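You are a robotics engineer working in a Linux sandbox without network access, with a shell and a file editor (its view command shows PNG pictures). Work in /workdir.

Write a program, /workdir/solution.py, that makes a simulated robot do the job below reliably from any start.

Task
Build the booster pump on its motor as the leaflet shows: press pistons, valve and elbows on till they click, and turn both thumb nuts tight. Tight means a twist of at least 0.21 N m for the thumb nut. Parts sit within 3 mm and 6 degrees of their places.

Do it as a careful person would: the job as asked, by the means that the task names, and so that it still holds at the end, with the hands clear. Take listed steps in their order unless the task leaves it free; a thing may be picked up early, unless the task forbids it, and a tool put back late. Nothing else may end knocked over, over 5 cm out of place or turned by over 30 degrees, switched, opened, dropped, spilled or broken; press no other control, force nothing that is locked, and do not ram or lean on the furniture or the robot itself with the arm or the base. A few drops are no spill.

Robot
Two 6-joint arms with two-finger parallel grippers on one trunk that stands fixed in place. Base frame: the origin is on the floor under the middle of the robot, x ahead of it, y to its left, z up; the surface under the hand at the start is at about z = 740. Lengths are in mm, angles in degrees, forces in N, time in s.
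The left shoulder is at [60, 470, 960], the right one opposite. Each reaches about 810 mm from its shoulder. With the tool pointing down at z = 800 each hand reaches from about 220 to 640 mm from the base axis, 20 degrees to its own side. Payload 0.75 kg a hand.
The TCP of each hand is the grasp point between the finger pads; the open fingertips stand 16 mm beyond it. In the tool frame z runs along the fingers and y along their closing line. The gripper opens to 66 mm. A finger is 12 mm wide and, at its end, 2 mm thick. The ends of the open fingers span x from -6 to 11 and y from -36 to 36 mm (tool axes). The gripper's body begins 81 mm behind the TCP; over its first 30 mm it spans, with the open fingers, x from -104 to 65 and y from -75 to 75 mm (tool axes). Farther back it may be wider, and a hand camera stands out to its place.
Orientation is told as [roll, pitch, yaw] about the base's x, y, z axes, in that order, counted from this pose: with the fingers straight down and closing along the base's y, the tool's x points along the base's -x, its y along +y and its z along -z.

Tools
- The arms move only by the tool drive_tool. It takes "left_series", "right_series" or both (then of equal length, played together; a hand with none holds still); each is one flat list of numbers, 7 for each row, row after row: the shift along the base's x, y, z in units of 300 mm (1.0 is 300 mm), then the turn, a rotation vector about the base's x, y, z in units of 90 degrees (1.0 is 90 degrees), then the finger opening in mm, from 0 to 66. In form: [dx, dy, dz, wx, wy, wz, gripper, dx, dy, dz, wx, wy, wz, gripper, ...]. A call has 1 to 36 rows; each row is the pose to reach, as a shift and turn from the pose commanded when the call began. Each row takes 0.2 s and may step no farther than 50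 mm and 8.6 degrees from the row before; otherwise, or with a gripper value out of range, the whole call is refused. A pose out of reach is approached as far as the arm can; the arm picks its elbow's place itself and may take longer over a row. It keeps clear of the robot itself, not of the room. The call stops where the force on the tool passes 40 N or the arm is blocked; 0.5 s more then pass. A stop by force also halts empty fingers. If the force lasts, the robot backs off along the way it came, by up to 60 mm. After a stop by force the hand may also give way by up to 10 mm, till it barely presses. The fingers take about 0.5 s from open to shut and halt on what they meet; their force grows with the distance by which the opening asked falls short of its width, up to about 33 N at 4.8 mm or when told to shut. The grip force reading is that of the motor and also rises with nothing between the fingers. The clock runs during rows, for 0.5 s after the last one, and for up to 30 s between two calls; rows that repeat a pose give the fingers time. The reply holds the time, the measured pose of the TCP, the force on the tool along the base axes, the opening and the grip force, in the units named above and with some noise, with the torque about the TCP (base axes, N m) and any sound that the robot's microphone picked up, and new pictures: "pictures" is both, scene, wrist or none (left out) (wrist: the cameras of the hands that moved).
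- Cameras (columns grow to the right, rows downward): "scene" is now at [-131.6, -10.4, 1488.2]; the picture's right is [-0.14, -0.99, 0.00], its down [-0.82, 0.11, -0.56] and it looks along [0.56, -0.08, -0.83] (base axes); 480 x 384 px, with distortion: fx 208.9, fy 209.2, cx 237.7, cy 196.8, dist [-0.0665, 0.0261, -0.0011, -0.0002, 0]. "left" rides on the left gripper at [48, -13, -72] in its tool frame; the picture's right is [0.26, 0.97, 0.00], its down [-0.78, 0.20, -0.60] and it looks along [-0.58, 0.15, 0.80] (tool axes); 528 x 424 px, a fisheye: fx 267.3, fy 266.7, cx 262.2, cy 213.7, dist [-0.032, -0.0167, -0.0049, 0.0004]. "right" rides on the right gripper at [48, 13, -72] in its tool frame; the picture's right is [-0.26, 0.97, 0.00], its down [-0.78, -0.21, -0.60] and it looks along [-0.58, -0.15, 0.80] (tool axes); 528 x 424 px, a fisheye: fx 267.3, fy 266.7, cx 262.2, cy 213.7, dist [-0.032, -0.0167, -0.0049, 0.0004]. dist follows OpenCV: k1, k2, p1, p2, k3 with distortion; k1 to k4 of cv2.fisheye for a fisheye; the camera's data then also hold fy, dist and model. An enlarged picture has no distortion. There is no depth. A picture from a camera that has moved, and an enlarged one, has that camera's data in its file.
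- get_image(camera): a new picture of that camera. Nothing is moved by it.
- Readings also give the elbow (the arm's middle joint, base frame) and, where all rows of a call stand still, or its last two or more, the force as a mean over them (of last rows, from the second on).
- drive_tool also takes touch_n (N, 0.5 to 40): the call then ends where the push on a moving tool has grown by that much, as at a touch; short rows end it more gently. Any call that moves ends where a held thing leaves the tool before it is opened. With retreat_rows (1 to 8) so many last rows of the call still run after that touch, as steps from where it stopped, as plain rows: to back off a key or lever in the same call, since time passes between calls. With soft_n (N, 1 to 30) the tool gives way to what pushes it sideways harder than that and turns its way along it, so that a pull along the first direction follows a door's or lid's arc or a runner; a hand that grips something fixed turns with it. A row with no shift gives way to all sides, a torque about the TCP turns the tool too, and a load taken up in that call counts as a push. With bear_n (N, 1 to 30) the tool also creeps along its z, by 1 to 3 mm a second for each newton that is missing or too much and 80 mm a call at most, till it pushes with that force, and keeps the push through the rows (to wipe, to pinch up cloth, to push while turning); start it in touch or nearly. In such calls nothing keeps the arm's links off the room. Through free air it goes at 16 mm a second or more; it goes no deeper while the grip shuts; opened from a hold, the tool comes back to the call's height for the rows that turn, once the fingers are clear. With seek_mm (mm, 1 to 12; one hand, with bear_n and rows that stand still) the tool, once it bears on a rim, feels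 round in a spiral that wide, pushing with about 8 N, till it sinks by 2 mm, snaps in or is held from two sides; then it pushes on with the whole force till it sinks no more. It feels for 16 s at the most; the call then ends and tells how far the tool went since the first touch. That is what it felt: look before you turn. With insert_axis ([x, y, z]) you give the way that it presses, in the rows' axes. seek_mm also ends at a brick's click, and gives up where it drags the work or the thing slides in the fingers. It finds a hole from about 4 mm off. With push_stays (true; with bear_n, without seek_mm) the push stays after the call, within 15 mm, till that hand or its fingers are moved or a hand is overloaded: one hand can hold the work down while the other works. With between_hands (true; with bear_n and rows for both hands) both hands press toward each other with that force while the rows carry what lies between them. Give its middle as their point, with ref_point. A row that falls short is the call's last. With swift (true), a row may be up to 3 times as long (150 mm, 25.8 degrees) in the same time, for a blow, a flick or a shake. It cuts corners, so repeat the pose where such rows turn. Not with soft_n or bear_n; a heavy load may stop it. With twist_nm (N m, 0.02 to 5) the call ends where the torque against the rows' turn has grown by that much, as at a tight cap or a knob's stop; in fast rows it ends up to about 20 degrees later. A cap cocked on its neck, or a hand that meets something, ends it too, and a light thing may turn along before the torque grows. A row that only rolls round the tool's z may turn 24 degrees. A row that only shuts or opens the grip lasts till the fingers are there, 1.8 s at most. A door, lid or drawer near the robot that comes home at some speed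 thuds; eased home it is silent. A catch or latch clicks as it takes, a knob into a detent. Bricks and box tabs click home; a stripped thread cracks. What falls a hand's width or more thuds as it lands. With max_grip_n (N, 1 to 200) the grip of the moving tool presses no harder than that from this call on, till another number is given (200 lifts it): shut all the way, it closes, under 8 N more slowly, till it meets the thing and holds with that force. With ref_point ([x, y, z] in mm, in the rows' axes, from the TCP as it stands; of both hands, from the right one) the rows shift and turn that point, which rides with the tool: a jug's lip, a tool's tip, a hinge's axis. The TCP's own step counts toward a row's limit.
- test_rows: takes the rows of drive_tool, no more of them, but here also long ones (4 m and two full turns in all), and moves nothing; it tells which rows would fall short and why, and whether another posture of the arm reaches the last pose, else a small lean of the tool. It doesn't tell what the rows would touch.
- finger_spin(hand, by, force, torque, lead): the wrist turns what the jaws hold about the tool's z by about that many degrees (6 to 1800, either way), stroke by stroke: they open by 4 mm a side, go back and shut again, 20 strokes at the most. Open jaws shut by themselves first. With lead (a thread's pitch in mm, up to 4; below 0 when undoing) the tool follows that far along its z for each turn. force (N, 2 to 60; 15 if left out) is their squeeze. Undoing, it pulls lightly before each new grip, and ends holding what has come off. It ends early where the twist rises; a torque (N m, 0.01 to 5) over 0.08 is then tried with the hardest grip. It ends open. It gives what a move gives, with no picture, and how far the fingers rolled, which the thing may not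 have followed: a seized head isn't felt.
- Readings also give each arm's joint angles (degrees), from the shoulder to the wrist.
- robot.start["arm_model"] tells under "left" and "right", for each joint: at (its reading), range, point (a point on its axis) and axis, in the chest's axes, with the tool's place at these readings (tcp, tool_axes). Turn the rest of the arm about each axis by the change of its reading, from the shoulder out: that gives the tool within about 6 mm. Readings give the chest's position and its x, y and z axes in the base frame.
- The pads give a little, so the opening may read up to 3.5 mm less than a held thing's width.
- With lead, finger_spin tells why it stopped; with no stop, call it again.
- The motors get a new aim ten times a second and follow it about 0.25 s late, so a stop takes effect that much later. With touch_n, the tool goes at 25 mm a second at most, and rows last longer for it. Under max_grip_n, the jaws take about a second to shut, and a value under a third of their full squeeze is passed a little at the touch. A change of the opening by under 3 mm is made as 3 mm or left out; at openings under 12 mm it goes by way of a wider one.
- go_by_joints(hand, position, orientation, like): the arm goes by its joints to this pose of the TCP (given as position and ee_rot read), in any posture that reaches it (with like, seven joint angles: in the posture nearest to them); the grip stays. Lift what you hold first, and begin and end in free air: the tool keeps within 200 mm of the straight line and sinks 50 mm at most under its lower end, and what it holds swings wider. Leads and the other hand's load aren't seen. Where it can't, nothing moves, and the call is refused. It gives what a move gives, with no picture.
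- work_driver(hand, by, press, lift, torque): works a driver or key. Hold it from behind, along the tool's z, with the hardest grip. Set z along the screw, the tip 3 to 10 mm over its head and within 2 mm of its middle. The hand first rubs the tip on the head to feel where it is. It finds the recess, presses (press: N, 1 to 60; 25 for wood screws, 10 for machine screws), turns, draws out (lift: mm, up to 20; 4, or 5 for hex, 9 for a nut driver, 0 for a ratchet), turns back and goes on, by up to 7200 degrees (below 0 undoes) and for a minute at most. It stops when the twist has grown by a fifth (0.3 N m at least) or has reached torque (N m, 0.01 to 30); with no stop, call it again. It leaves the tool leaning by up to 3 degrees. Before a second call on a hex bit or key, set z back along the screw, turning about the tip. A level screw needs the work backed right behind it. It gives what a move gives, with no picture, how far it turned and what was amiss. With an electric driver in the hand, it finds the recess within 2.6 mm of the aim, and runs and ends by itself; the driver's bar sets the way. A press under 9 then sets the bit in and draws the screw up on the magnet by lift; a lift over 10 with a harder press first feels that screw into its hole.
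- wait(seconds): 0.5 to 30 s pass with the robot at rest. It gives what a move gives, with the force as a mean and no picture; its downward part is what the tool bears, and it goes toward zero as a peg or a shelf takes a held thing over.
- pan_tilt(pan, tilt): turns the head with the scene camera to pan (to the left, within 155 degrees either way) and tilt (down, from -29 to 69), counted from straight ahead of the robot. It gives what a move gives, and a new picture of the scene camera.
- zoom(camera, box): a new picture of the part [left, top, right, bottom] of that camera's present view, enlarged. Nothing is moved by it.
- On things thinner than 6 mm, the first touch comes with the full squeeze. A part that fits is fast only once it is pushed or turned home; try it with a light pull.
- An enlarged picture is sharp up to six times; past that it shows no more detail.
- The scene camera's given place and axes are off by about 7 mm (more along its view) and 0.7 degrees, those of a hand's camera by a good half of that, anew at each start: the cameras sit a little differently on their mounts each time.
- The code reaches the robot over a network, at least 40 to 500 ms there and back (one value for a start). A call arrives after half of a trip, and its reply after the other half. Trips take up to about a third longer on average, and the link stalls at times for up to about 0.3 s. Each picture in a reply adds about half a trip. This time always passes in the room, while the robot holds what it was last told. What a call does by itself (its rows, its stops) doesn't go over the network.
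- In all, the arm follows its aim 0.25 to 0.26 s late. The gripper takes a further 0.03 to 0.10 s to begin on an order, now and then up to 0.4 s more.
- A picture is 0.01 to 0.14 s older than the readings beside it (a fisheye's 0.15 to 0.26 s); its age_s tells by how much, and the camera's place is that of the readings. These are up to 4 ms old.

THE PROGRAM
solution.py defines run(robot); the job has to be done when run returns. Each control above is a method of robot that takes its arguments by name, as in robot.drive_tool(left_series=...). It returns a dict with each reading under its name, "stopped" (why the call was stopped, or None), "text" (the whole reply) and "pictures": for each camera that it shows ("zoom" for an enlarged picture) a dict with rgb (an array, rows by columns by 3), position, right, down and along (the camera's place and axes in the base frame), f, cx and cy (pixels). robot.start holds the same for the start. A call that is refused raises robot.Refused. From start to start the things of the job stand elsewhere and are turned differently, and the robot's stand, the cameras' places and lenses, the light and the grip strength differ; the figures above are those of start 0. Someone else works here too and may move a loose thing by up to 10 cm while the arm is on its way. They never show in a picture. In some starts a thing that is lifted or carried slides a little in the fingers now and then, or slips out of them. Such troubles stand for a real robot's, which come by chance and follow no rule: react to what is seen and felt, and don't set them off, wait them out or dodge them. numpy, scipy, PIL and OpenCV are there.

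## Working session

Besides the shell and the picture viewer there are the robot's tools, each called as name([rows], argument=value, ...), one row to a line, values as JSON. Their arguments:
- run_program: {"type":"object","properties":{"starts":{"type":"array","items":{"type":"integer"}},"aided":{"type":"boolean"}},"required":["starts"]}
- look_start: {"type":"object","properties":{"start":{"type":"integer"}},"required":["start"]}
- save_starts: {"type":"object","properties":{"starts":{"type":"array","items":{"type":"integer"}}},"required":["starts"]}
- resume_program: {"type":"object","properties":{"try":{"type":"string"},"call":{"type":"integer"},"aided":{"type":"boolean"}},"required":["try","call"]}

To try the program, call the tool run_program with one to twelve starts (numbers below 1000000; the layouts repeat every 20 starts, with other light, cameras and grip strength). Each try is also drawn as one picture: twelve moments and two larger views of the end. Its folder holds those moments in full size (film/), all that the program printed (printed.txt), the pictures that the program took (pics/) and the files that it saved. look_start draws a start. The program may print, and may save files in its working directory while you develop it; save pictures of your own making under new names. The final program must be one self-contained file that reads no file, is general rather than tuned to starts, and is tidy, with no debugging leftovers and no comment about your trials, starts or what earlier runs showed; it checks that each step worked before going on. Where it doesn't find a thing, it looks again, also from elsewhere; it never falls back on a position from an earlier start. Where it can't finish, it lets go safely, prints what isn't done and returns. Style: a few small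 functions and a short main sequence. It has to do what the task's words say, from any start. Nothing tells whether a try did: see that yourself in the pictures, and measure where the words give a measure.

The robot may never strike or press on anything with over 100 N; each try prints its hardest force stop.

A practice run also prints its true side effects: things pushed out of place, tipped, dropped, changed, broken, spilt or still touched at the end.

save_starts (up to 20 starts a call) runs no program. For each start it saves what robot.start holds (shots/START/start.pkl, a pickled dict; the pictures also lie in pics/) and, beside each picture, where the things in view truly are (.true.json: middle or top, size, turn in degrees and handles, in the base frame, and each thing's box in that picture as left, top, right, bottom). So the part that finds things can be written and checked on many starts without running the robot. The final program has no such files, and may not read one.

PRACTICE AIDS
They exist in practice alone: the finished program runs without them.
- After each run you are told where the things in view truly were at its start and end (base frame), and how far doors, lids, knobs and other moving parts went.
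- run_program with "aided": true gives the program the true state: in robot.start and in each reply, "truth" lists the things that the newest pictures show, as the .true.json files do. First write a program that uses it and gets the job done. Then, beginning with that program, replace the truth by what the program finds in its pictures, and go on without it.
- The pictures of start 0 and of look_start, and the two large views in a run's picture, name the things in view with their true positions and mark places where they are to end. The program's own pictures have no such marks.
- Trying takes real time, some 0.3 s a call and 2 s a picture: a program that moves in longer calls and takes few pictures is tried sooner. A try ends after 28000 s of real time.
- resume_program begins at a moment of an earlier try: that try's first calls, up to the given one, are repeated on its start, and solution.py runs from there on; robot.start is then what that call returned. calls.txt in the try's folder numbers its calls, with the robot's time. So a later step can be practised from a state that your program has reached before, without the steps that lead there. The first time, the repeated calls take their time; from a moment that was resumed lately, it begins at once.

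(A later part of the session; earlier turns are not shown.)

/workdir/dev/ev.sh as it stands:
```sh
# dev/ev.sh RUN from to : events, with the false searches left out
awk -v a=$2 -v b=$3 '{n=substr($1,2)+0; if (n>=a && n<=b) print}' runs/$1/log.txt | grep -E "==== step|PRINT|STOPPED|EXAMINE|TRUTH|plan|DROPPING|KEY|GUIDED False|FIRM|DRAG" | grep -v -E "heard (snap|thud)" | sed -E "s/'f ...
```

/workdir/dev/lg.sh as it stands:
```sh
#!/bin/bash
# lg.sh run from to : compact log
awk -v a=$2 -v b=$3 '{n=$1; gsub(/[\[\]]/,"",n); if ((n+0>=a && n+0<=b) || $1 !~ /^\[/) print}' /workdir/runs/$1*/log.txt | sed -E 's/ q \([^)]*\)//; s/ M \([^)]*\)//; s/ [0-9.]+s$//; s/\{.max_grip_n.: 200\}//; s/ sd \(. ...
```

run_program(starts=[135,125,131,138,121,130])

```text
start 135: the program ran to its end; ended at 2681 s after 1873 calls; force stops 0; side effects: none; picture: runs/043_start135/film.png
truly, at the start (base frame, mm): pump motor middle [541.0, -32.0, 832.0], turned -151.0 degrees; cam bearing middle [511.0, -303.0, 750.0], turned 4.0 degrees; wobble plate middle [652.0, -332.0, 752.0], turned 4.0 degrees; drive housing middle [489.0, 296.0, 754.0], turned -6.0 degrees; diaphragm middle [477.0, 193.0, 756.0], turned -6.0 degrees; valve plate middle [614.0, 282.0, 754.0], turned -6.0 degrees; head gasket middle [602.0, 179.0, 753.0], turned -6.0 degrees; pump head middle [617.0, -260.0, 762.0], turned 4.0 degrees; piston middle [458.0, -255.0, 749.0], turned -86.0 degrees; piston middle [461.0, -307.0, 749.0], turned -86.0 degrees; piston middle [465.0, -358.0, 749.0], turned -86.0 degrees; piston middle [468.0, -410.0, 749.0], turned -86.0 degrees; outlet valve middle [508.0, -251.0, 750.0], turned -86.0 degrees; thumb nut middle [515.0, -355.0, 751.0], turned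 94.0 degrees; pump elbow middle [577.0, -342.0, 761.0], turned -86.0 degrees; thumb nut middle [518.0, -407.0, 751.0], turned 94.0 degrees
truly, at the end (base frame, mm): pump motor middle [541.0, -32.0, 832.0], turned -151.0 degrees; cam bearing middle [541.0, -31.0, 858.0], turned 69.0 degrees; drive housing middle [541.0, -32.0, 862.0], turned -152.0 degrees; diaphragm middle [541.0, -32.0, 876.0], turned 28.0 degrees; valve plate middle [541.0, -32.0, 885.0], turned -152.0 degrees; head gasket middle [541.0, -32.0, 892.0], turned 28.0 degrees; pump head middle [541.0, -31.0, 911.0], turned 28.0 degrees; piston middle [556.0, -36.0, 880.0], turned 2.0 degrees; piston middle [536.0, -47.0, 880.0], turned -150.0 degrees; piston middle [526.0, -28.0, 880.0], turned -13.0 degrees; piston middle [545.0, -17.0, 880.0], turned 18.0 degrees; outlet valve middle [541.0, -32.0, 896.0], turned -27.0 degrees; thumb nut middle [504.0, -52.0, 918.0], turned 30.0 degrees; pump elbow middle [541.0, -51.0, 934.0], turned -152.0 degrees; thumb nut middle [578.0, -12.0, 918.0], turned 0.0 degrees; pump elbow middle [525.0, -21.0, 934.0], turned -152.0 degrees

start 125: the program ran to its end; ended at 1561 s after 1139 calls; force stops 0; side effects: none; picture: runs/043_start125/film.png
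truly, at the start (base frame, mm): pump motor middle [525.0, -2.0, 832.0], turned 80.0 degrees; cam bearing middle [469.0, -264.0, 750.0], turned -3.0 degrees; wobble plate middle [605.0, -309.0, 752.0], turned -3.0 degrees; drive housing middle [441.0, 342.0, 754.0], turned -1.0 degrees; diaphragm middle [439.0, 238.0, 756.0], turned -1.0 degrees; valve plate middle [567.0, 340.0, 754.0], turned -1.0 degrees; head gasket middle [565.0, 236.0, 753.0], turned -1.0 degrees; pump head middle [578.0, -234.0, 762.0], turned -3.0 degrees; piston middle [421.0, -209.0, 749.0], turned -93.0 degrees; piston middle [419.0, -261.0, 749.0], turned -93.0 degrees; piston middle [416.0, -313.0, 749.0], turned -93.0 degrees; piston middle [413.0, -365.0, 749.0], turned -93.0 degrees; outlet valve middle [471.0, -212.0, 750.0], turned -93.0 degrees; thumb nut middle [466.0, -316.0, 751.0], turned 87.0 degrees; pump elbow middle [529.0, -310.0, 761.0], turned -93.0 degrees; thumb nut middle [463.0, -368.0, 751.0], turned 87.0 degrees
truly, at the end (base frame, mm): pump motor middle [527.0, -6.0, 832.0], turned 77.0 degrees; cam bearing middle [527.0, -6.0, 858.0], turned 103.0 degrees; wobble plate middle [528.0, -6.0, 864.0], turned -13.0 degrees; drive housing middle [527.0, -6.0, 862.0], turned 77.0 degrees; diaphragm middle [527.0, -6.0, 876.0], turned -103.0 degrees; valve plate middle [527.0, -6.0, 885.0], turned -102.0 degrees; head gasket middle [527.0, -6.0, 892.0], turned -103.0 degrees; pump head middle [528.0, -7.0, 911.0], turned 77.0 degrees; piston middle [540.0, 2.0, 880.0], turned 47.0 degrees; piston middle [518.0, 7.0, 880.0], turned 1.0 degrees; piston middle [535.0, -19.0, 880.0], turned 33.0 degrees; outlet valve middle [527.0, -6.0, 896.0], turned -14.0 degrees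; thumb nut middle [453.0, 102.0, 747.0], turned -151.0 degrees; pump elbow middle [529.0, -310.0, 761.0], turned -93.0 degrees; thumb nut middle [518.0, -47.0, 918.0], turned -38.0 degrees; pump elbow middle [556.0, -370.0, 761.0], turned -93.0 degrees
Trouble: the thumb nut does not go on.
Trouble: the thumb nut is not where it was.
Trouble: the thumb nut is not where it was.
Trouble: the thumb nut is not where it was.
Trouble: the thumb nut is not where it was.
Trouble: the thumb nut is not where it was.
FAILED at step 13 thumb nut

start 131: the program ran to its end; ended at 1562 s after 1102 calls; force stops 0; side effects: none; picture: runs/043_start131/film.png
truly, at the start (base frame, mm): pump motor middle [355.0, -28.0, 832.0], turned 18.0 degrees; cam bearing middle [368.0, -266.0, 750.0], turned -1.0 degrees; wobble plate middle [505.0, -305.0, 752.0], turned -1.0 degrees; drive housing middle [341.0, 339.0, 754.0], turned -11.0 degrees; diaphragm middle [321.0, 237.0, 756.0], turned -11.0 degrees; valve plate middle [465.0, 315.0, 754.0], turned -11.0 degrees; head gasket middle [445.0, 213.0, 753.0], turned -11.0 degrees; pump head middle [476.0, -231.0, 762.0], turned -1.0 degrees; piston middle [318.0, -213.0, 749.0], turned -91.0 degrees; piston middle [318.0, -265.0, 749.0], turned -91.0 degrees; piston middle [317.0, -317.0, 749.0], turned -91.0 degrees; piston middle [317.0, -369.0, 749.0], turned -91.0 degrees; outlet valve middle [368.0, -214.0, 750.0], turned -91.0 degrees; thumb nut middle [367.0, -318.0, 751.0], turned 89.0 degrees; pump elbow middle [430.0, -310.0, 761.0], turned -91.0 degrees; thumb nut middle [367.0, -370.0, 751.0], turned 89.0 degrees
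truly, at the end (base frame, mm): pump motor middle [356.0, -28.0, 832.0], turned 18.0 degrees; cam bearing middle [356.0, -28.0, 858.0], turned -24.0 degrees; wobble plate middle [355.0, -28.0, 864.0], turned 19.0 degrees; drive housing middle [356.0, -29.0, 862.0], turned 18.0 degrees; diaphragm middle [356.0, -28.0, 876.0], turned 18.0 degrees; valve plate middle [355.0, -28.0, 885.0], turned 18.0 degrees; head gasket middle [356.0, -28.0, 892.0], turned 18.0 degrees; pump head middle [356.0, -28.0, 911.0], turned 18.0 degrees; piston middle [369.0, -35.0, 880.0], turned -88.0 degrees; piston middle [342.0, -21.0, 880.0], turned -71.0 degrees; piston middle [363.0, -14.0, 880.0], turned -73.0 degrees; piston middle [348.0, -42.0, 880.0], turned -57.0 degrees; outlet valve middle [355.0, -28.0, 896.0], turned -56.0 degrees; thumb nut middle [396.0, -15.0, 918.0], turned 135.0 degrees; pump elbow middle [369.0, -41.0, 934.0], turned 18.0 degrees; thumb nut middle [316.0, -41.0, 918.0], turned 45.0 degrees

start 138: the program ran to its end; ended at 1619 s after 1113 calls; force stops 0; side effects: none; picture: runs/043_start138/film.png
truly, at the start (base frame, mm): pump motor middle [424.0, -68.0, 832.0], turned 4.0 degrees; cam bearing middle [347.0, -314.0, 750.0], turned 0.0 degrees; wobble plate middle [485.0, -352.0, 752.0], turned 0.0 degrees; drive housing middle [347.0, 273.0, 754.0], turned -5.0 degrees; diaphragm middle [338.0, 170.0, 756.0], turned -5.0 degrees; valve plate middle [472.0, 263.0, 754.0], turned -5.0 degrees; head gasket middle [464.0, 159.0, 753.0], turned -5.0 degrees; pump head middle [455.0, -278.0, 762.0], turned 0.0 degrees; piston middle [297.0, -262.0, 749.0], turned -90.0 degrees; piston middle [297.0, -314.0, 749.0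], turned -90.0 degrees; piston middle [297.0, -366.0, 749.0], turned -90.0 degrees; piston middle [297.0, -418.0, 749.0], turned -90.0 degrees; outlet valve middle [347.0, -262.0, 750.0], turned -90.0 degrees; thumb nut middle [347.0, -366.0, 751.0], turned 90.0 degrees; pump elbow middle [410.0, -357.0, 761.0], turned -90.0 degrees; thumb nut middle [347.0, -418.0, 751.0], turned 90.0 degrees
truly, at the end (base frame, mm): pump motor middle [422.0, -67.0, 832.0], turned 2.0 degrees; cam bearing middle [422.0, -67.0, 858.0], turned -39.0 degrees; wobble plate middle [423.0, -68.0, 864.0], turned 5.0 degrees; drive housing middle [422.0, -68.0, 862.0], turned -178.0 degrees; diaphragm middle [421.0, -67.0, 876.0], turned 2.0 degrees; valve plate middle [422.0, -67.0, 885.0], turned 2.0 degrees; head gasket middle [422.0, -67.0, 892.0], turned 2.0 degrees; pump head middle [422.0, -67.0, 911.0], turned 2.0 degrees; piston middle [410.0, -57.0, 880.0], turned -43.0 degrees; piston middle [433.0, -78.0, 880.0], turned -72.0 degrees; piston middle [432.0, -56.0, 880.0], turned -103.0 degrees; outlet valve middle [422.0, -67.0, 896.0], turned -70.0 degrees; thumb nut middle [380.0, -69.0, 918.0], turned -46.0 degrees; pump elbow middle [432.0, -83.0, 934.0], turned 2.0 degrees; thumb nut middle [464.0, -66.0, 918.0], turned -168.0 degrees; pump elbow middle [431.0, -49.0, 934.0], turned 2.0 degrees

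start 121: the program ran to its end; ended at 1946 s after 1201 calls; force stops 0; side effects: none; picture: runs/043_start121/film.png
truly, at the start (base frame, mm): pump motor middle [419.0, 19.0, 832.0], turned 150.0 degrees; cam bearing middle [360.0, -257.0, 750.0], turned -4.0 degrees; wobble plate middle [496.0, -304.0, 752.0], turned -4.0 degrees; drive housing middle [342.0, 333.0, 754.0], turned -10.0 degrees; diaphragm middle [323.0, 230.0, 756.0], turned -10.0 degrees; valve plate middle [466.0, 310.0, 754.0], turned -10.0 degrees; head gasket middle [447.0, 208.0, 753.0], turned -10.0 degrees; pump head middle [470.0, -228.0, 762.0], turned -4.0 degrees; piston middle [314.0, -202.0, 749.0], turned -94.0 degrees; piston middle [310.0, -254.0, 749.0], turned -94.0 degrees; piston middle [307.0, -306.0, 749.0], turned -94.0 degrees; piston middle [304.0, -358.0, 749.0], turned -94.0 degrees; outlet valve middle [364.0, -205.0, 750.0], turned -94.0 degrees; thumb nut middle [357.0, -309.0, 751.0], turned 86.0 degrees; pump elbow middle [420.0, -304.0, 761.0], turned -94.0 degrees; thumb nut middle [354.0, -361.0, 751.0], turned 86.0 degrees
truly, at the end (base frame, mm): pump motor middle [412.0, 16.0, 832.0], turned 144.0 degrees; cam bearing middle [411.0, 16.0, 858.0], turned 141.0 degrees; wobble plate middle [411.0, 16.0, 864.0], turned 54.0 degrees; drive housing middle [412.0, 15.0, 862.0], turned 144.0 degrees; diaphragm middle [412.0, 16.0, 876.0], turned -36.0 degrees; valve plate middle [412.0, 16.0, 885.0], turned -36.0 degrees; head gasket middle [412.0, 15.0, 892.0], turned -36.0 degrees; pump head middle [412.0, 15.0, 911.0], turned 144.0 degrees; piston middle [397.0, 14.0, 880.0], turned 171.0 degrees; piston middle [409.0,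 32.0, 880.0], turned -9.0 degrees; piston middle [415.0, 1.0, 880.0], turned -11.0 degrees; piston middle [427.0, 19.0, 880.0], turned 20.0 degrees; outlet valve middle [412.0, 16.0, 896.0], turned -57.0 degrees; thumb nut middle [378.0, 40.0, 918.0], turned 58.0 degrees; pump elbow middle [414.0, 34.0, 934.0], turned 148.0 degrees; thumb nut middle [446.0, -9.0, 918.0], turned -9.0 degrees

start 130: the program ran to its end; ended at 709 s after 495 calls; force stops 0; side effects: none; picture: runs/043_start130/film.png
truly, at the start (base frame, mm): pump motor middle [440.0, -27.0, 832.0], turned -160.0 degrees; cam bearing middle [360.0, -312.0, 750.0], turned 4.0 degrees; wobble plate middle [500.0, -341.0, 752.0], turned 4.0 degrees; drive housing middle [337.0, 294.0, 754.0], turned -6.0 degrees; diaphragm middle [325.0, 190.0, 756.0], turned -6.0 degrees; valve plate middle [462.0, 279.0, 754.0], turned -6.0 degrees; head gasket middle [450.0, 176.0, 753.0], turned -6.0 degrees; pump head middle [466.0, -269.0, 762.0], turned 4.0 degrees; piston middle [307.0, -264.0, 749.0], turned -86.0 degrees; piston middle [310.0, -316.0, 749.0], turned -86.0 degrees; piston middle [314.0, -368.0, 749.0], turned -86.0 degrees; piston middle [317.0, -419.0, 749.0], turned -86.0 degrees; outlet valve middle [357.0, -261.0, 750.0], turned -86.0 degrees; thumb nut middle [364.0, -364.0, 751.0], turned 94.0 degrees; pump elbow middle [426.0, -351.0, 761.0], turned -86.0 degrees; thumb nut middle [367.0, -416.0, 751.0], turned 94.0 degrees
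truly, at the end (base frame, mm): pump motor middle [440.0, -27.0, 832.0], turned -160.0 degrees; cam bearing middle [481.0, -284.0, 775.0], turned -33.0 degrees; wobble plate middle [488.0, -282.0, 782.0], turned 73.0 degrees; drive housing middle [337.0, 294.0, 754.0], turned -6.0 degrees; diaphragm middle [325.0, 190.0, 756.0], turned -6.0 degrees; valve plate middle [462.0, 279.0, 754.0], turned -6.0 degrees; head gasket middle [450.0, 176.0, 753.0], turned -6.0 degrees; pump head middle [464.0, -273.0, 762.0], turned 3.0 degrees; piston middle [307.0, -264.0, 749.0], turned -86.0 degrees; piston middle [310.0, -316.0, 749.0], turned -86.0 degrees; piston middle [314.0, -368.0, 749.0], turned -86.0 degrees; piston middle [317.0, -419.0, 749.0], turned -86.0 degrees; outlet valve middle [357.0, -261.0, 750.0], turned -86.0 degrees; thumb nut middle [364.0, -364.0, 751.0], turned 94.0 degrees; pump elbow middle [426.0, -351.0, 761.0], turned -86.0 degrees; thumb nut middle [367.0, -416.0, 751.0], turned 94.0 degrees
Trouble: the wobble plate does not go on.
Trouble: the wobble plate does not reach the mat.
Trouble: the wobble plate does not reach the mat.
Trouble: the wobble plate does not reach the mat.
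Trouble: the wobble plate does not reach the mat.
Trouble: the wobble plate slipped out of the fingers.
Trouble: the wobble plate is not to be seen.
Trouble: the wobble plate is not to be seen.
Trouble: the wobble plate is not to be seen.
Trouble: the wobble plate is not to be seen.
FAILED at step 1 wobble plate
```

```bash
cd /workdir; for r in 135 125 131 138 121 130; do echo "== $r real $(grep '==== checkpoint' runs/043_start$r/log.txt | tail -1 | cut -d' ' -f4-) end $(stat -c %y runs/043_start$r/log.txt | cut -c12-16)"; grep -E "PRINT|STOPPED|GUIDED False|FIRM True|push_home|felt False" runs/043_start$r/log.txt | sed -E 's/; the commanded pose.*//; s/stopped in row [0-9]+ //' | cut -c1-90 | tr '\n' ';' | cut -c1-900; echo; done
```

```text
== 135 real 16 real 4967s end 02:22
[109] GUIDED False wobble plate (0.1 0.2 -0.8 0.1 0.4 0.1);[131] GUIDED False wobble plate (0.4 -0.3 -1.4 0.3 -0.3 0.0);[153] GUIDED False wobble plate (1.3 0.3 -2.0 -0.7 -0.4 -0.1);[173] GUIDED False wobble plate (1.0 0.8 -2.5 0.6 0.0 -0.1);[199] GUIDED False wobble plate (-0.9 0.1 -2.2 0.7 0.6 0.0);[361] felt False;[699] felt False;[1102] FIRM True 0.39;[1239] STOPPED (right hand): the held thing left the tool;[1772] FIRM True 0.4;

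== 125 real 13 real 2143s end 01:42
[188] felt False;[480] felt False;[868] FIRM True 0.41;[903] GUIDED False thumb nut (0.2 -0.4 -1.2 0.6 -0.1 0.1);[926] GUIDED False thumb nut (-0.6 -0.0 -0.6 0.6 -0.4 0.3);[952] GUIDED False thumb nut (-1.5 -1.0 -0.3 -0.0 0.3 -0.0);[973] GUIDED False thumb nut (0.1 -0.9 -0.8 0.3 0.0 0.3);[995] GUIDED False thumb nut (0.9 0.4 -0.4 0.9 -0.6 0.2);[1017] GUIDED False thumb nut (-0.6 0.3 0.1 0.3 -0.1 0.1);[1018] PRINT Trouble: the thumb nut does not go on.;[1104] PRINT Trouble: the thumb nut is not where it was.;[1114] PRINT Trouble: the thumb nut is not where it was.;[1122] PRINT Trouble: the thumb nut is not where it was.;[1130] PRINT Trouble: the thumb nut is not where it was.;[1138] PRINT Trouble: the thumb nut is not where it was.;[1139] PRINT FAILED at step 13 thumb nut;

== 131 real 16 real 2627s end 01:44
[230] felt False;[518] felt False;[730] FIRM True 0.39;[841] STOPPED (right hand): the held thing left the tool;[1010] FIRM True 0.46;

== 138 real 16 real 2579s end 01:43
[147] felt False;[194] felt False;[487] felt False;[699] STOPPED (right hand): the held thing left the tool;[732] FIRM True 0.43;[797] STOPPED (right hand): the held thing left the tool;[820] STOPPED (right hand): the held thing left the tool;[833] STOPPED (right hand): the held thing left the tool;[890] STOPPED (right hand): the held thing left the tool;[931] STOPPED (right hand): the held thing left the tool;[1026] FIRM True 0.39;

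== 121 real 16 real 2994s end 01:50
[64] GUIDED False cam bearing (0.0 -0.2 0.0 0.1 0.5 0.0);[209] felt False;[508] felt False;[906] FIRM True 0.41;[1013] STOPPED (left hand): the held thing left the tool;[1063] STOPPED (left hand): the held thing left the tool;[1111] FIRM True 0.44;

== 130 real 1 real 198s end 01:15
[93] GUIDED False wobble plate (0.0 0.1 1.4 -0.2 0.2 -0.1);[112] GUIDED False wobble plate (0.9 -0.4 -0.5 0.3 0.3 -0.1);[137] GUIDED False wobble plate (0.7 -0.3 -1.0 -0.9 -1.0 -0.1);[154] GUIDED False wobble plate (1.0 1.1 -0.1 0.2 0.5 -0.1);[177] GUIDED False wobble plate (-0.4 0.8 -2.2 1.1 0.6 -0.1);[192] GUIDED False wobble plate (0.0 -1.1 9.7 0.2 -0.2 0.0);[193] PRINT Trouble: the wobble plate does not go on.;[203] PRINT Trouble: the wobble plate does not reach the mat.;[218] PRINT Trouble: the wobble plate does not reach the mat.;[231] PRINT Trouble: the wobble plate does not reach the mat.;[245] PRINT Trouble: the wobble plate does not reach the mat.;[248] STOPPED (right hand): the held thing left the tool;[248] PRINT Trouble: the wobble plate slipped out of the fingers.;[312] PRINT Trouble: the wobble plate is not to be seen.;[377] PRINT Trouble: the wobble plate is not to be see
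```

```bash
cd /workdir && awk '/==== step 0/{f=1} /PRINT/{if(f){print; exit}} f' runs/043_start130/log.txt | awk '/-- enter/{e=1} /-- let_go|-- line_up|==== step/{e=0} e || /SEAT|GUIDED|felt|====|plan|-- line_up|PRINT|fit.*(bearing|wobble)/' | sed -E 's/ q \([^)]*\)//; s/ M \S+//; s/ t[0-9]+ n[0-9]+//; s/ sd \(.*//; s/ to \([^)]*\)//; s/ +/ /g' | cut -c1-120 | head -90
```

```text
[29] ==== step 0 cam bearing t80
[29] plan right cam bearing w24 lean 10 heading 90 world lean 10 1s
[32] fit p32 right cam bearing ok sh 0.99 me 0.98 n 222 d (1.2 0.7 -0.4 0.2 -0.1 0.0)
[34] fit p34 right cam bearing ok sh 0.99 me 0.96 n 223 d (-0.3 0.7 -1.8 0.2 -0.0 0.1)
[40] fit p40 right cam bearing ok sh 1.00 me 0.99 n 195 d (1.2 1.1 0.2 0.5 -0.3 0.0)
[45] -- line_up
[48] fit p47 right cam bearing ok sh 0.97 me 0.97 n 196 d (0.2 0.0 -0.2 0.0 -0.0 0.0)
[48] fit p48 left cam bearing ok sh 0.95 me 0.93 n 80 d (0.4 0.1 -1.4 0.1 -0.2 -0.3)
[51] fit p50 right cam bearing ok sh 0.97 me 0.96 n 195 d (-0.3 -0.0 0.5 0.0 0.1 0.1)
[51] fit p51 left cam bearing ok sh 0.96 me 0.95 n 76 d (-0.1 0.1 -0.4 -0.1 -0.1 -0.4)
[51] -- enter
[52] R cam bearing err (0.1 0.6 1.4) rot (-0.3 0.0 -0.2) F (-3.2 -1.3 0.6) g 22.6 
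[53] R cam bearing err (0.7 1.3 1.2) rot (-0.1 -0.0 -0.1) F (-0.2 0.2 0.4) g 22.6 
[54] R cam bearing err (0.0 -0.6 -0.9) rot (-0.6 0.4 0.3) F (-1.1 -0.5 0.4) g 22.6 
[55] R cam bearing err (0.4 0.2 -0.0) rot (-0.5 0.4 -0.1) F (1.3 0.8 1.3) g 22.6 
[56] R cam bearing err (0.1 -0.1 1.2) rot (-0.5 0.5 -0.2) F (-1.4 -1.6 -0.1) g 22.6 
[56] GUIDED True cam bearing (0.1 0.1 -3.0 -0.6 -0.3 -0.2)
[56] -- slide
[57] R cam bearing err (-0.2 -0.1 -2.4) rot (-0.1 0.1 0.0) F (4.8 5.2 4.2) g 22.6 
[58] R cam bearing err (-0.2 -0.0 0.3) rot (0.0 -0.0 0.1) F (0.8 2.0 8.6) g 22.6 
[58] -- press
[59] R tips (441.3 -32.0 856.4) F (2.4 1.1 8.6) g 22.6 
[60] R tips (441.2 -32.1 856.4) F (-4.4 -3.9 3.2) g 22.6 
[61] R tips (441.2 -32.0 856.3) F (1.5 1.4 12.6) g 22.6 
[62] R tips (441.2 -32.0 855.9) F (0.9 1.6 16.9) g 22.6 
[63] R tips (441.2 -32.1 856.2) F (2.0 1.7 3.3) g 22.6 
[65] felt True
[67] fit p66 right cam bearing ok sh 0.96 me 0.96 n 212 d (-0.4 0.2 1.3 -0.0 -0.1 0.4)
[67] fit p67 left cam bearing ok sh 0.95 me 0.95 n 141 d (0.2 0.1 -0.6 -0.2 -0.1 -0.6)
[67] SEAT cam bearing 1 (0.2 0.1 0.9 -0.2 -0.1 -0.2)
[67] ==== checkpoint 1 real 198s
[67] ==== step 1 wobble plate t124
[67] plan right wobble plate w41 lean 10 heading 15 world lean 10 1s
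[70] fit p70 right wobble plate ok sh 0.84 me 0.80 n 233 d (1.4 0.6 -2.8 -0.0 0.2 0.4)
[72] fit p72 right wobble plate ok sh 0.82 me 0.79 n 232 d (1.1 0.6 -1.5 -0.1 0.1 0.0)
[77] fit p77 right wobble plate ok sh 0.78 me 0.78 n 212 d (1.2 0.1 -0.4 -0.2 -0.0 -0.1)
[81] -- line_up
[84] fit p83 right wobble plate ok sh 0.77 me 0.77 n 203 d (0.0 0.0 -0.1 0.0 0.0 0.0)
[84] fit p84 left wobble plate ok sh 0.76 me 0.76 n 85 d (-0.2 -0.2 -0.3 0.0 -0.1 -0.0)
[87] fit p86 right wobble plate ok sh 0.74 me 0.74 n 196 d (0.1 0.0 -0.0 0.0 0.1 -0.0)
[87] fit p87 left wobble plate ok sh 0.78 me 0.78 n 81 d (0.1 0.1 -0.1 0.0 -0.0 0.0)
[87] -- enter
[88] R wobble plate err (-1.2 -0.3 -0.7) rot (-0.3 0.5 -0.1) F (0.9 -0.1 1.3) g 39.2 
[89] R wobble plate err (-0.2 -0.0 0.0) rot (-0.2 0.2 -0.0) F (0.7 -0.3 1.7) g 39.2 
[90] R wobble plate err (0.3 0.7 1.7) rot (0.0 -0.1 -0.0) F (-0.1 0.2 7.0) g 39.2 
[91] R wobble plate err (0.1 0.2 0.3) rot (-0.2 0.0 -0.0) F (-0.6 -0.8 5.6) g 39.2 
[92] R wobble plate err (-0.0 0.1 1.2) rot (-0.3 0.1 -0.1) F (0.2 -0.3 6.9) g 39.2 
[93] R wobble plate err (-0.0 0.1 0.3) rot (-0.2 0.1 -0.1) F (0.0 -0.6 7.5) g 39.2 
[93] GUIDED False wobble plate (0.0 0.1 1.4 -0.2 0.2 -0.1)
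[94] R tips (441.0 -32.3 871.0) F (-2.9 -3.2 -0.6) g 39.2 
[94] -- line_up
[99] fit p98 right wobble plate ok sh 0.77 me 0.77 n 207 d (0.2 0.1 -0.1 0.0 0.0 0.0)
[99] fit p99 left wobble plate ok sh 0.78 me 0.77 n 85 d (0.1 0.2 -0.8 0.0 -0.1 0.0)
[102] fit p101 right wobble plate ok sh 0.81 me 0.81 n 201 d (-0.0 -0.0 0.1 0.0 -0.0 0.0)
[102] fit p102 left wobble plate ok sh 0.75 me 0.74 n 77 d (-0.2 -0.5 0.4 -0.0 0.0 -0.0)
[102] -- enter
[103] R wobble plate err (0.0 0.3 4.8) rot (0.1 -0.4 0.1) F (-3.5 -5.2 -1.2) g 39.2 
[104] R wobble plate err (1.1 0.6 3.1) rot (0.2 -0.6 -0.4) F (-1.4 -1.7 -0.5) g 39.2 
[105] R wobble plate err (-2.0 -0.6 -0.8) rot (-0.2 0.1 -0.0) F (1.3 -0.1 0.7) g 39.2 
[106] R wobble plate err (-1.3 -0.6 -0.9) rot (-0.3 0.1 0.2) F (-4.5 -4.1 3.5) g 39.2 
[107] R wobble plate err (1.7 -0.3 -1.0) rot (-0.4 -0.4 -0.1) F (-2.9 -1.9 2.0) g 39.2 
[108] R wobble plate err (1.7 0.1 2.3) rot (-0.2 -0.2 0.0) F (-2.7 -1.6 6.1) g 39.2 
[109] R wobble plate err (1.6 0.1 0.5) rot (-0.2 -0.2 -0.1) F (-1.6 -3.2 4.5) g 39.2 
[110] R wobble plate err (1.0 -0.1 1.5) rot (-0.1 0.1 -0.3) F (0.2 -2.0 5.1) g 39.2 
[111] R wobble plate err (0.9 -0.1 1.0) rot (0.2 0.4 -0.1) F (-0.5 -1.3 5.5) g 39.2 
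[112] R wobble plate err (0.9 -0.1 0.8) rot (0.2 0.4 -0.1) F (2.2 1.3 8.4) g 39.2 
[112] GUIDED False wobble plate (0.9 -0.4 -0.5 0.3 0.3 -0.1)
[113] R tips (442.9 -32.3 869.2) F (-4.0 -3.9 -1.3) g 39.2 
[113] -- line_up
[118] fit p117 right wobble plate ok sh 0.78 me 0.78 n 207 d (0.1 0.0 -0.1 0.0 -0.1 0.0)
[118] fit p118 left wobble plate ok sh 0.74 me 0.72 n 94 d (-1.2 -0.4 -1.3 -0.0 0.2 -0.1)
[121] fit p120 right wobble plate ok sh 0.79 me 0.79 n 194 d (0.1 0.1 -0.0 0.1 -0.0 -0.0)
[121] fit p121 left wobble plate ok sh 0.81 me 0.77 n 75 d (0.6 -0.2 0.8 0.0 -0.1 0.0)
[121] -- enter
[122] R wobble plate err (-0.8 0.0 0.6) rot (0.3 -0.2 0.2) F (3.0 3.5 -0.8) g 39.2 
[123] R wobble plate err (-0.7 0.5 3.4) rot (0.3 -0.4 -0.2) F (0.2 1.5 1.4) g 39.2 
[124] R wobble plate err (-0.9 0.5 1.8) rot (0.3 -0.4 -0.2) F (-1.4 -1.5 0.7) g 39.2 
[125] R wobble plate err (-1.0 -0.0 1.8) rot (0.1 -0.3 -0.0) F (-4.6 -4.3 -1.1) g 39.2 
[126] R wobble plate err (-0.6 0.7 1.3) rot (0.2 -0.6 0.1) F (-0.6 0.3 1.0) g 39.2 
[127] R wobble plate err (-0.5 0.7 0.9) rot (0.1 -0.6 0.2) F (-1.8 -1.5 1.4) g 39.2 
[128] R wobble plate err (-0.8 0.5 -0.1) rot (0.1 -0.6 0.2) F (-1.9 -0.7 0.8) g 39.2 
[129] R wobble plate err (-0.7 0.5 -0.1) rot (0.1 -0.6 0.2) F (-1.8 -0.3 0.7) g 39.2 
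[130] R wobble plate err (-1.0 0.3 -0.4) rot (0.0 -0.5 0.2) F (-2.5 0.2 0.6) g 39.2 
[131] R wobble plate err (-0.9 0.6 0.1) rot (-0.0 -0.8 -0.1) F (-4.0 -0.7 1.2) g 39.2 
[132] R wobble plate err (-0.9 0.6 0.1) rot (-0.0 -0.8 -0.1) F (-2.9 -1.2 1.4) g 39.2 
[133] R wobble plate err (-0.7 0.7 -0.6) rot (-0.3 -1.0 0.1) F (-4.8 -3.4 0.9) g 39.2 
[134] R wobble plate err (-0.6 0.8 2.4) rot (-0.3 -1.1 0.1) F (-2.5 -0.7 5.9) g 39.2 
[135] R wobble plate err (-0.5 0.7 -0.5) rot (-0.3 -1.1 0.0) F (1.5 5.2 3.7) g 39.2 
[136] R wobble plate err (-0.1 0.5 0.5) rot (-0.3 -1.2 0.0) F (-4.2 0.8 6.3) g 39.2 
[137] R wobble plate err (-0.5 -0.1 -0.7) rot (-0.5 -1.3 -0.1) F (-1.1 3.5 -0.6) g 39.2 
```

```bash
cd /workdir && echo "wobble entries (height rel. entry, last Fz; then heights and Fz while pressing)"; for r in runs/04[013]_* runs/03[79]_*; do awk -v r=$(basename $r | sed 's/.*start//') '/==== step 1 /{f=1} /==== step 2 /{f=0} f && /^\[[0-9]+\] [LR] t/{s=$0; sub(/.* F \(/,"",s); sub(/\).*/,"",s); split(s,F," "); if (p && $5=="tips") {z=$8; sub(/\)/,"",z); o=o sprintf(" %.1f@%.0f", z-z0, F[3])}; } f && /GUIDED/{h=$8; o=o sprintf(" | %s %s F%.0f", substr($3,1,1), h, F[3]); p=0} f && /-- press/{p=1; z0=860} f && /let_go|felt/{p=0} f && /SEAT/{o=o " seat " $8} END{if(o) print r, o}' $r/log.txt; done | cut -c1-200
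```

```text
wobble entries (height rel. entry, last Fz; then heights and Fz while pressing)
63  | T -4.9 F-0 0.8@1 seat -0.1
66  | T -3.7 F1 2.0@-0 seat 0.1
72  | F -0.3 F6 | F -1.0 F5 | T -2.7 F9 3.9@9 3.8@12 3.8@14 0.2@18 0.5@0 seat 0.0
79  | T -2.8 F8 4.0@6 3.9@12 1.9@14 1.8@15 -0.7@19 -0.5@-2 seat -0.1
86  | T -3.2 F1 2.8@0 seat -0.0
95  | F -1.0 F6 | T -2.8 F3 6.1@4 5.7@12 5.1@13 1.3@16 1.4@1 seat 0.3
121  | T -5.0 F-1 0.2@1 seat -0.0
125  | T -4.4 F1 2.8@6 seat 0.1
130  | F 1.4 F8 | F -0.5 F8 | F -1.0 F-1 | F -0.1 F8 | F -2.2 F13 | F 9.7 F5
131  | T -4.2 F1 -0.6@8 -0.5@7 -0.5@10 -0.5@19 -0.5@20 -0.5@23 -0.9@36 -1.2@2 seat 0.1
135  | F -0.8 F6 | F -1.4 F10 | F -2.0 F6 | F -2.5 F7 | F -2.2 F4 | T -2.6 F3 6.1@7 6.1@6 6.1@12 6.0@14 4.5@19 3.2@20 1.6@28 1.8@5 seat 0.6
138  | T -3.0 F1 -1.2@-1 seat 0.1
20  | T -6.3 F-0 0.8@6 seat 0.2
26  | F -0.6 F7 | T -4.2 F2 2.1@1 seat -0.2
29  | T -6.3 F1 -0.2@4 seat 0.0
32  | T -2.9 F2 4.6@-1 4.2@11 4.1@10 3.9@14 3.8@19 -0.1@21 0.2@1 seat 0.1
21  | T -6.3 F0 -0.1@-0 seat 0.1
35  | F -2.2 F6 | T -2.7 F7 7.2@3 7.2@15 7.1@13 6.7@16 3.1@17 2.4@28 2.7@4 seat -0.3
46  | T -4.8 F1 2.3@-0 seat -0.2
52  | T -2.5 F6 5.2@5 5.1@12 5.0@12 0.8@12 0.7@1 seat 0.0
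```

```bash
cd /workdir && bash dev/lg.sh 043_start125 872 1018 200 | awk '/-- enter/{e=1} /GUIDED/{e=0} (e && c<2) || /GUIDED|plan|fit.*(nut|head|motor)/{print} /GUIDED/{c++}' | sed -E 's/ M \S+//; s/ t[0-9]+//; s/ to \([^)]*\)//; s/ +/ /g; s/thumb nut/nut/; s/ me [0-9.]+//' | cut -c1-110 | head -64
```

```text
[874] fit p874 right nut ok sh 0.89 n 136 d (-0.6 -0.2 -1.1 -0.0 0.1 -2.4)
[876] fit p876 right nut ok sh 0.93 n 141 d (1.0 0.6 -0.4 0.1 0.0 0.1)
[883] fit p883 right nut ok sh 0.97 n 128 d (0.8 0.4 0.9 0.1 -0.1 -0.3)
[887] fit p887 left motor ok sh 0.59 n 337 d (1.8 -2.4 1.9 -0.4 0.1 -0.2)
[891] fit p890 right nut ok sh 0.88 n 128 d (-0.2 -0.3 0.0 0.2 0.0 -0.0)
[891] fit p890 right motor BAD sh 0.47 n 34 d (0.5 -0.8 -0.2 -0.0 0.0 -0.0)
[891] fit p891 left nut ok sh 0.71 n 69 d (-0.1 1.3 -2.3 -0.0 -0.3 0.1)
[891] fit p891 left motor ok sh 0.68 n 34 d (0.1 0.1 0.0 0.0 0.0 -0.0)
[894] fit p893 right nut ok sh 0.94 n 127 d (-0.2 -0.2 0.2 -0.1 0.1 -0.0)
[894] fit p893 right motor ok sh 0.56 n 34 d (0.0 0.1 0.0 0.0 -0.0 -0.0)
[894] fit p894 left nut ok sh 0.81 n 59 d (0.1 0.1 0.1 -0.0 -0.1 0.0)
[894] fit p894 left motor ok sh 0.65 n 34 d (0.0 -0.0 -0.0 0.0 -0.0 -0.0)
[894] -- enter
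[895] R nut err (0.8 1.4 0.3) rot (0.1 -0.0 -0.0) F (-2.4 -3.2 0.0) g 27.8 
[896] R nut err (-0.4 -1.2 -2.8) rot (-0.9 0.4 0.1) F (-2.3 -3.3 -0.5) g 27.8 
[897] R nut err (0.5 0.7 2.7) rot (-0.4 0.2 -0.0) F (-1.2 -0.7 0.4) g 27.8 
[898] R nut err (0.3 0.8 1.8) rot (-0.4 0.3 -0.0) F (1.5 1.3 3.4) g 27.8 
[899] R nut err (-0.0 0.5 1.8) rot (-0.5 0.3 0.2) F (0.4 -0.8 4.3) g 27.8 
[900] R nut err (0.1 0.6 1.2) rot (-0.4 0.4 0.1) F (0.8 0.2 7.6) g 27.8 
[901] R nut err (-0.0 0.4 -1.1) rot (-0.5 0.4 0.1) F (4.7 4.3 4.0) g 27.8 
[902] R nut err (-0.1 0.4 1.4) rot (-0.5 0.4 0.2) F (4.0 4.3 6.0) g 27.8 
[903] R nut err (-0.1 0.4 0.0) rot (-0.5 0.3 0.1) F (4.9 4.6 8.1) g 27.8 
[903] GUIDED False nut (0.2 -0.4 -1.2 0.6 -0.1 0.1)
[909] fit p908 right nut ok sh 0.93 n 128 d (-0.3 -0.4 0.2 -0.0 0.1 -0.1)
[909] fit p908 right motor ok sh 0.59 n 34 d (0.1 -0.3 -0.2 -0.0 0.0 -0.0)
[909] fit p909 left nut ok sh 0.89 n 56 d (0.2 0.4 -0.5 -0.0 -0.2 0.0)
[909] fit p909 left motor ok sh 0.62 n 34 d (-0.0 -0.1 -0.0 0.0 0.0 -0.0)
[915] fit p914 right nut ok sh 0.95 n 127 d (-0.1 -0.1 0.1 -0.1 0.0 0.0)
[915] fit p914 right motor ok sh 0.53 n 34 d (0.1 -0.1 -0.0 0.0 -0.0 -0.0)
[915] fit p915 left nut ok sh 0.86 n 56 d (-0.3 -0.2 -0.5 0.0 -0.1 -0.0)
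[915] fit p915 left motor ok sh 0.59 n 34 d (-0.0 0.0 -0.1 0.0 -0.0 0.0)
[915] -- enter
[916] R nut err (-0.6 -0.7 -3.1) rot (-0.1 0.5 -0.1) F (-6.1 -4.8 -0.6) g 27.8 
[917] R nut err (1.1 0.4 1.2) rot (0.3 0.1 -0.3) F (-3.8 -1.7 0.0) g 27.8 
[918] R nut err (-0.3 -0.7 -0.8) rot (-0.2 0.6 -0.2) F (-2.7 -2.6 -0.1) g 27.8 
[919] R nut err (0.1 0.4 0.9) rot (0.1 0.4 0.0) F (-2.6 -3.1 -0.7) g 27.8 
[920] R nut err (0.7 0.5 -0.1) rot (-0.2 0.4 0.2) F (-5.2 -4.8 0.1) g 27.8 
[921] R nut err (0.8 0.3 2.5) rot (-0.3 0.4 0.2) F (-4.0 -3.2 0.6) g 27.8 
[922] R nut err (1.4 0.8 2.6) rot (0.0 0.4 0.2) F (2.1 1.7 6.7) g 27.8 
[923] R nut err (0.7 0.2 -0.8) rot (-0.2 0.9 -0.1) F (0.1 1.1 2.1) g 27.8 
[924] R nut err (0.7 0.2 2.2) rot (-0.2 0.9 -0.2) F (1.4 1.5 6.5) g 27.8 
[925] R nut err (-0.6 -1.0 -0.6) rot (-0.6 1.2 0.3) F (1.1 1.6 2.2) g 27.8 
[926] R nut err (0.5 -0.2 2.2) rot (-0.4 0.6 0.3) F (1.1 1.6 5.4) g 27.8 
[926] GUIDED False nut (-0.6 -0.0 -0.6 0.6 -0.4 0.3)
[932] fit p931 right nut ok sh 0.93 n 128 d (-0.3 -0.4 0.2 0.1 0.1 -0.2)
[932] fit p931 right motor BAD sh 0.50 n 34 d (-0.4 0.2 -0.1 0.0 -0.0 0.0)
[932] fit p932 left nut ok sh 0.89 n 57 d (0.2 0.4 -0.1 -0.0 -0.1 0.0)
[932] fit p932 left motor ok sh 0.62 n 34 d (-0.1 -0.2 0.0 0.0 0.0 -0.0)
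[936] fit p935 right nut ok sh 0.95 n 127 d (-0.1 -0.1 0.1 -0.0 0.1 0.0)
[936] fit p935 right motor BAD sh 0.50 n 34 d (-0.5 0.4 0.2 0.0 -0.0 0.0)
[936] fit p936 left nut ok sh 0.88 n 60 d (0.0 0.3 -0.2 -0.0 -0.1 0.0)
[936] fit p936 left motor ok sh 0.66 n 29 d (0.1 -0.0 -0.0 -0.0 -0.0 -0.0)
[952] GUIDED False nut (-1.5 -1.0 -0.3 -0.0 0.3 -0.0)
[958] fit p957 right nut ok sh 0.96 n 127 d (-0.0 -0.2 0.1 -0.0 0.1 -0.1)
[958] fit p957 right motor BAD sh 0.50 n 34 d (-0.8 0.7 0.0 0.0 -0.0 0.0)
[958] fit p958 left nut ok sh 0.86 n 56 d (-0.0 0.2 -0.3 0.0 -0.2 0.1)
[958] fit p958 left motor ok sh 0.59 n 34 d (0.0 -0.1 0.0 -0.0 0.0 -0.0)
[963] fit p962 right nut ok sh 0.95 n 128 d (-0.2 -0.2 0.1 -0.0 0.0 0.0)
[963] fit p962 right motor ok sh 0.53 n 34 d (-0.9 0.7 0.2 0.0 -0.0 0.0)
[963] fit p963 left nut ok sh 0.91 n 57 d (-0.0 0.2 -0.5 -0.0 -0.1 -0.0)
[963] fit p963 left motor ok sh 0.62 n 34 d (-0.0 -0.0 -0.0 0.0 -0.0 -0.0)
[973] GUIDED False nut (0.1 -0.9 -0.8 0.3 0.0 0.3)
[978] fit p977 right nut ok sh 0.91 n 129 d (-0.4 -0.5 0.2 0.0 -0.0 -0.1)
[978] fit p977 right motor BAD sh 0.44 n 34 d (0.0 -0.0 -0.0 -0.0 0.0 -0.0)
```

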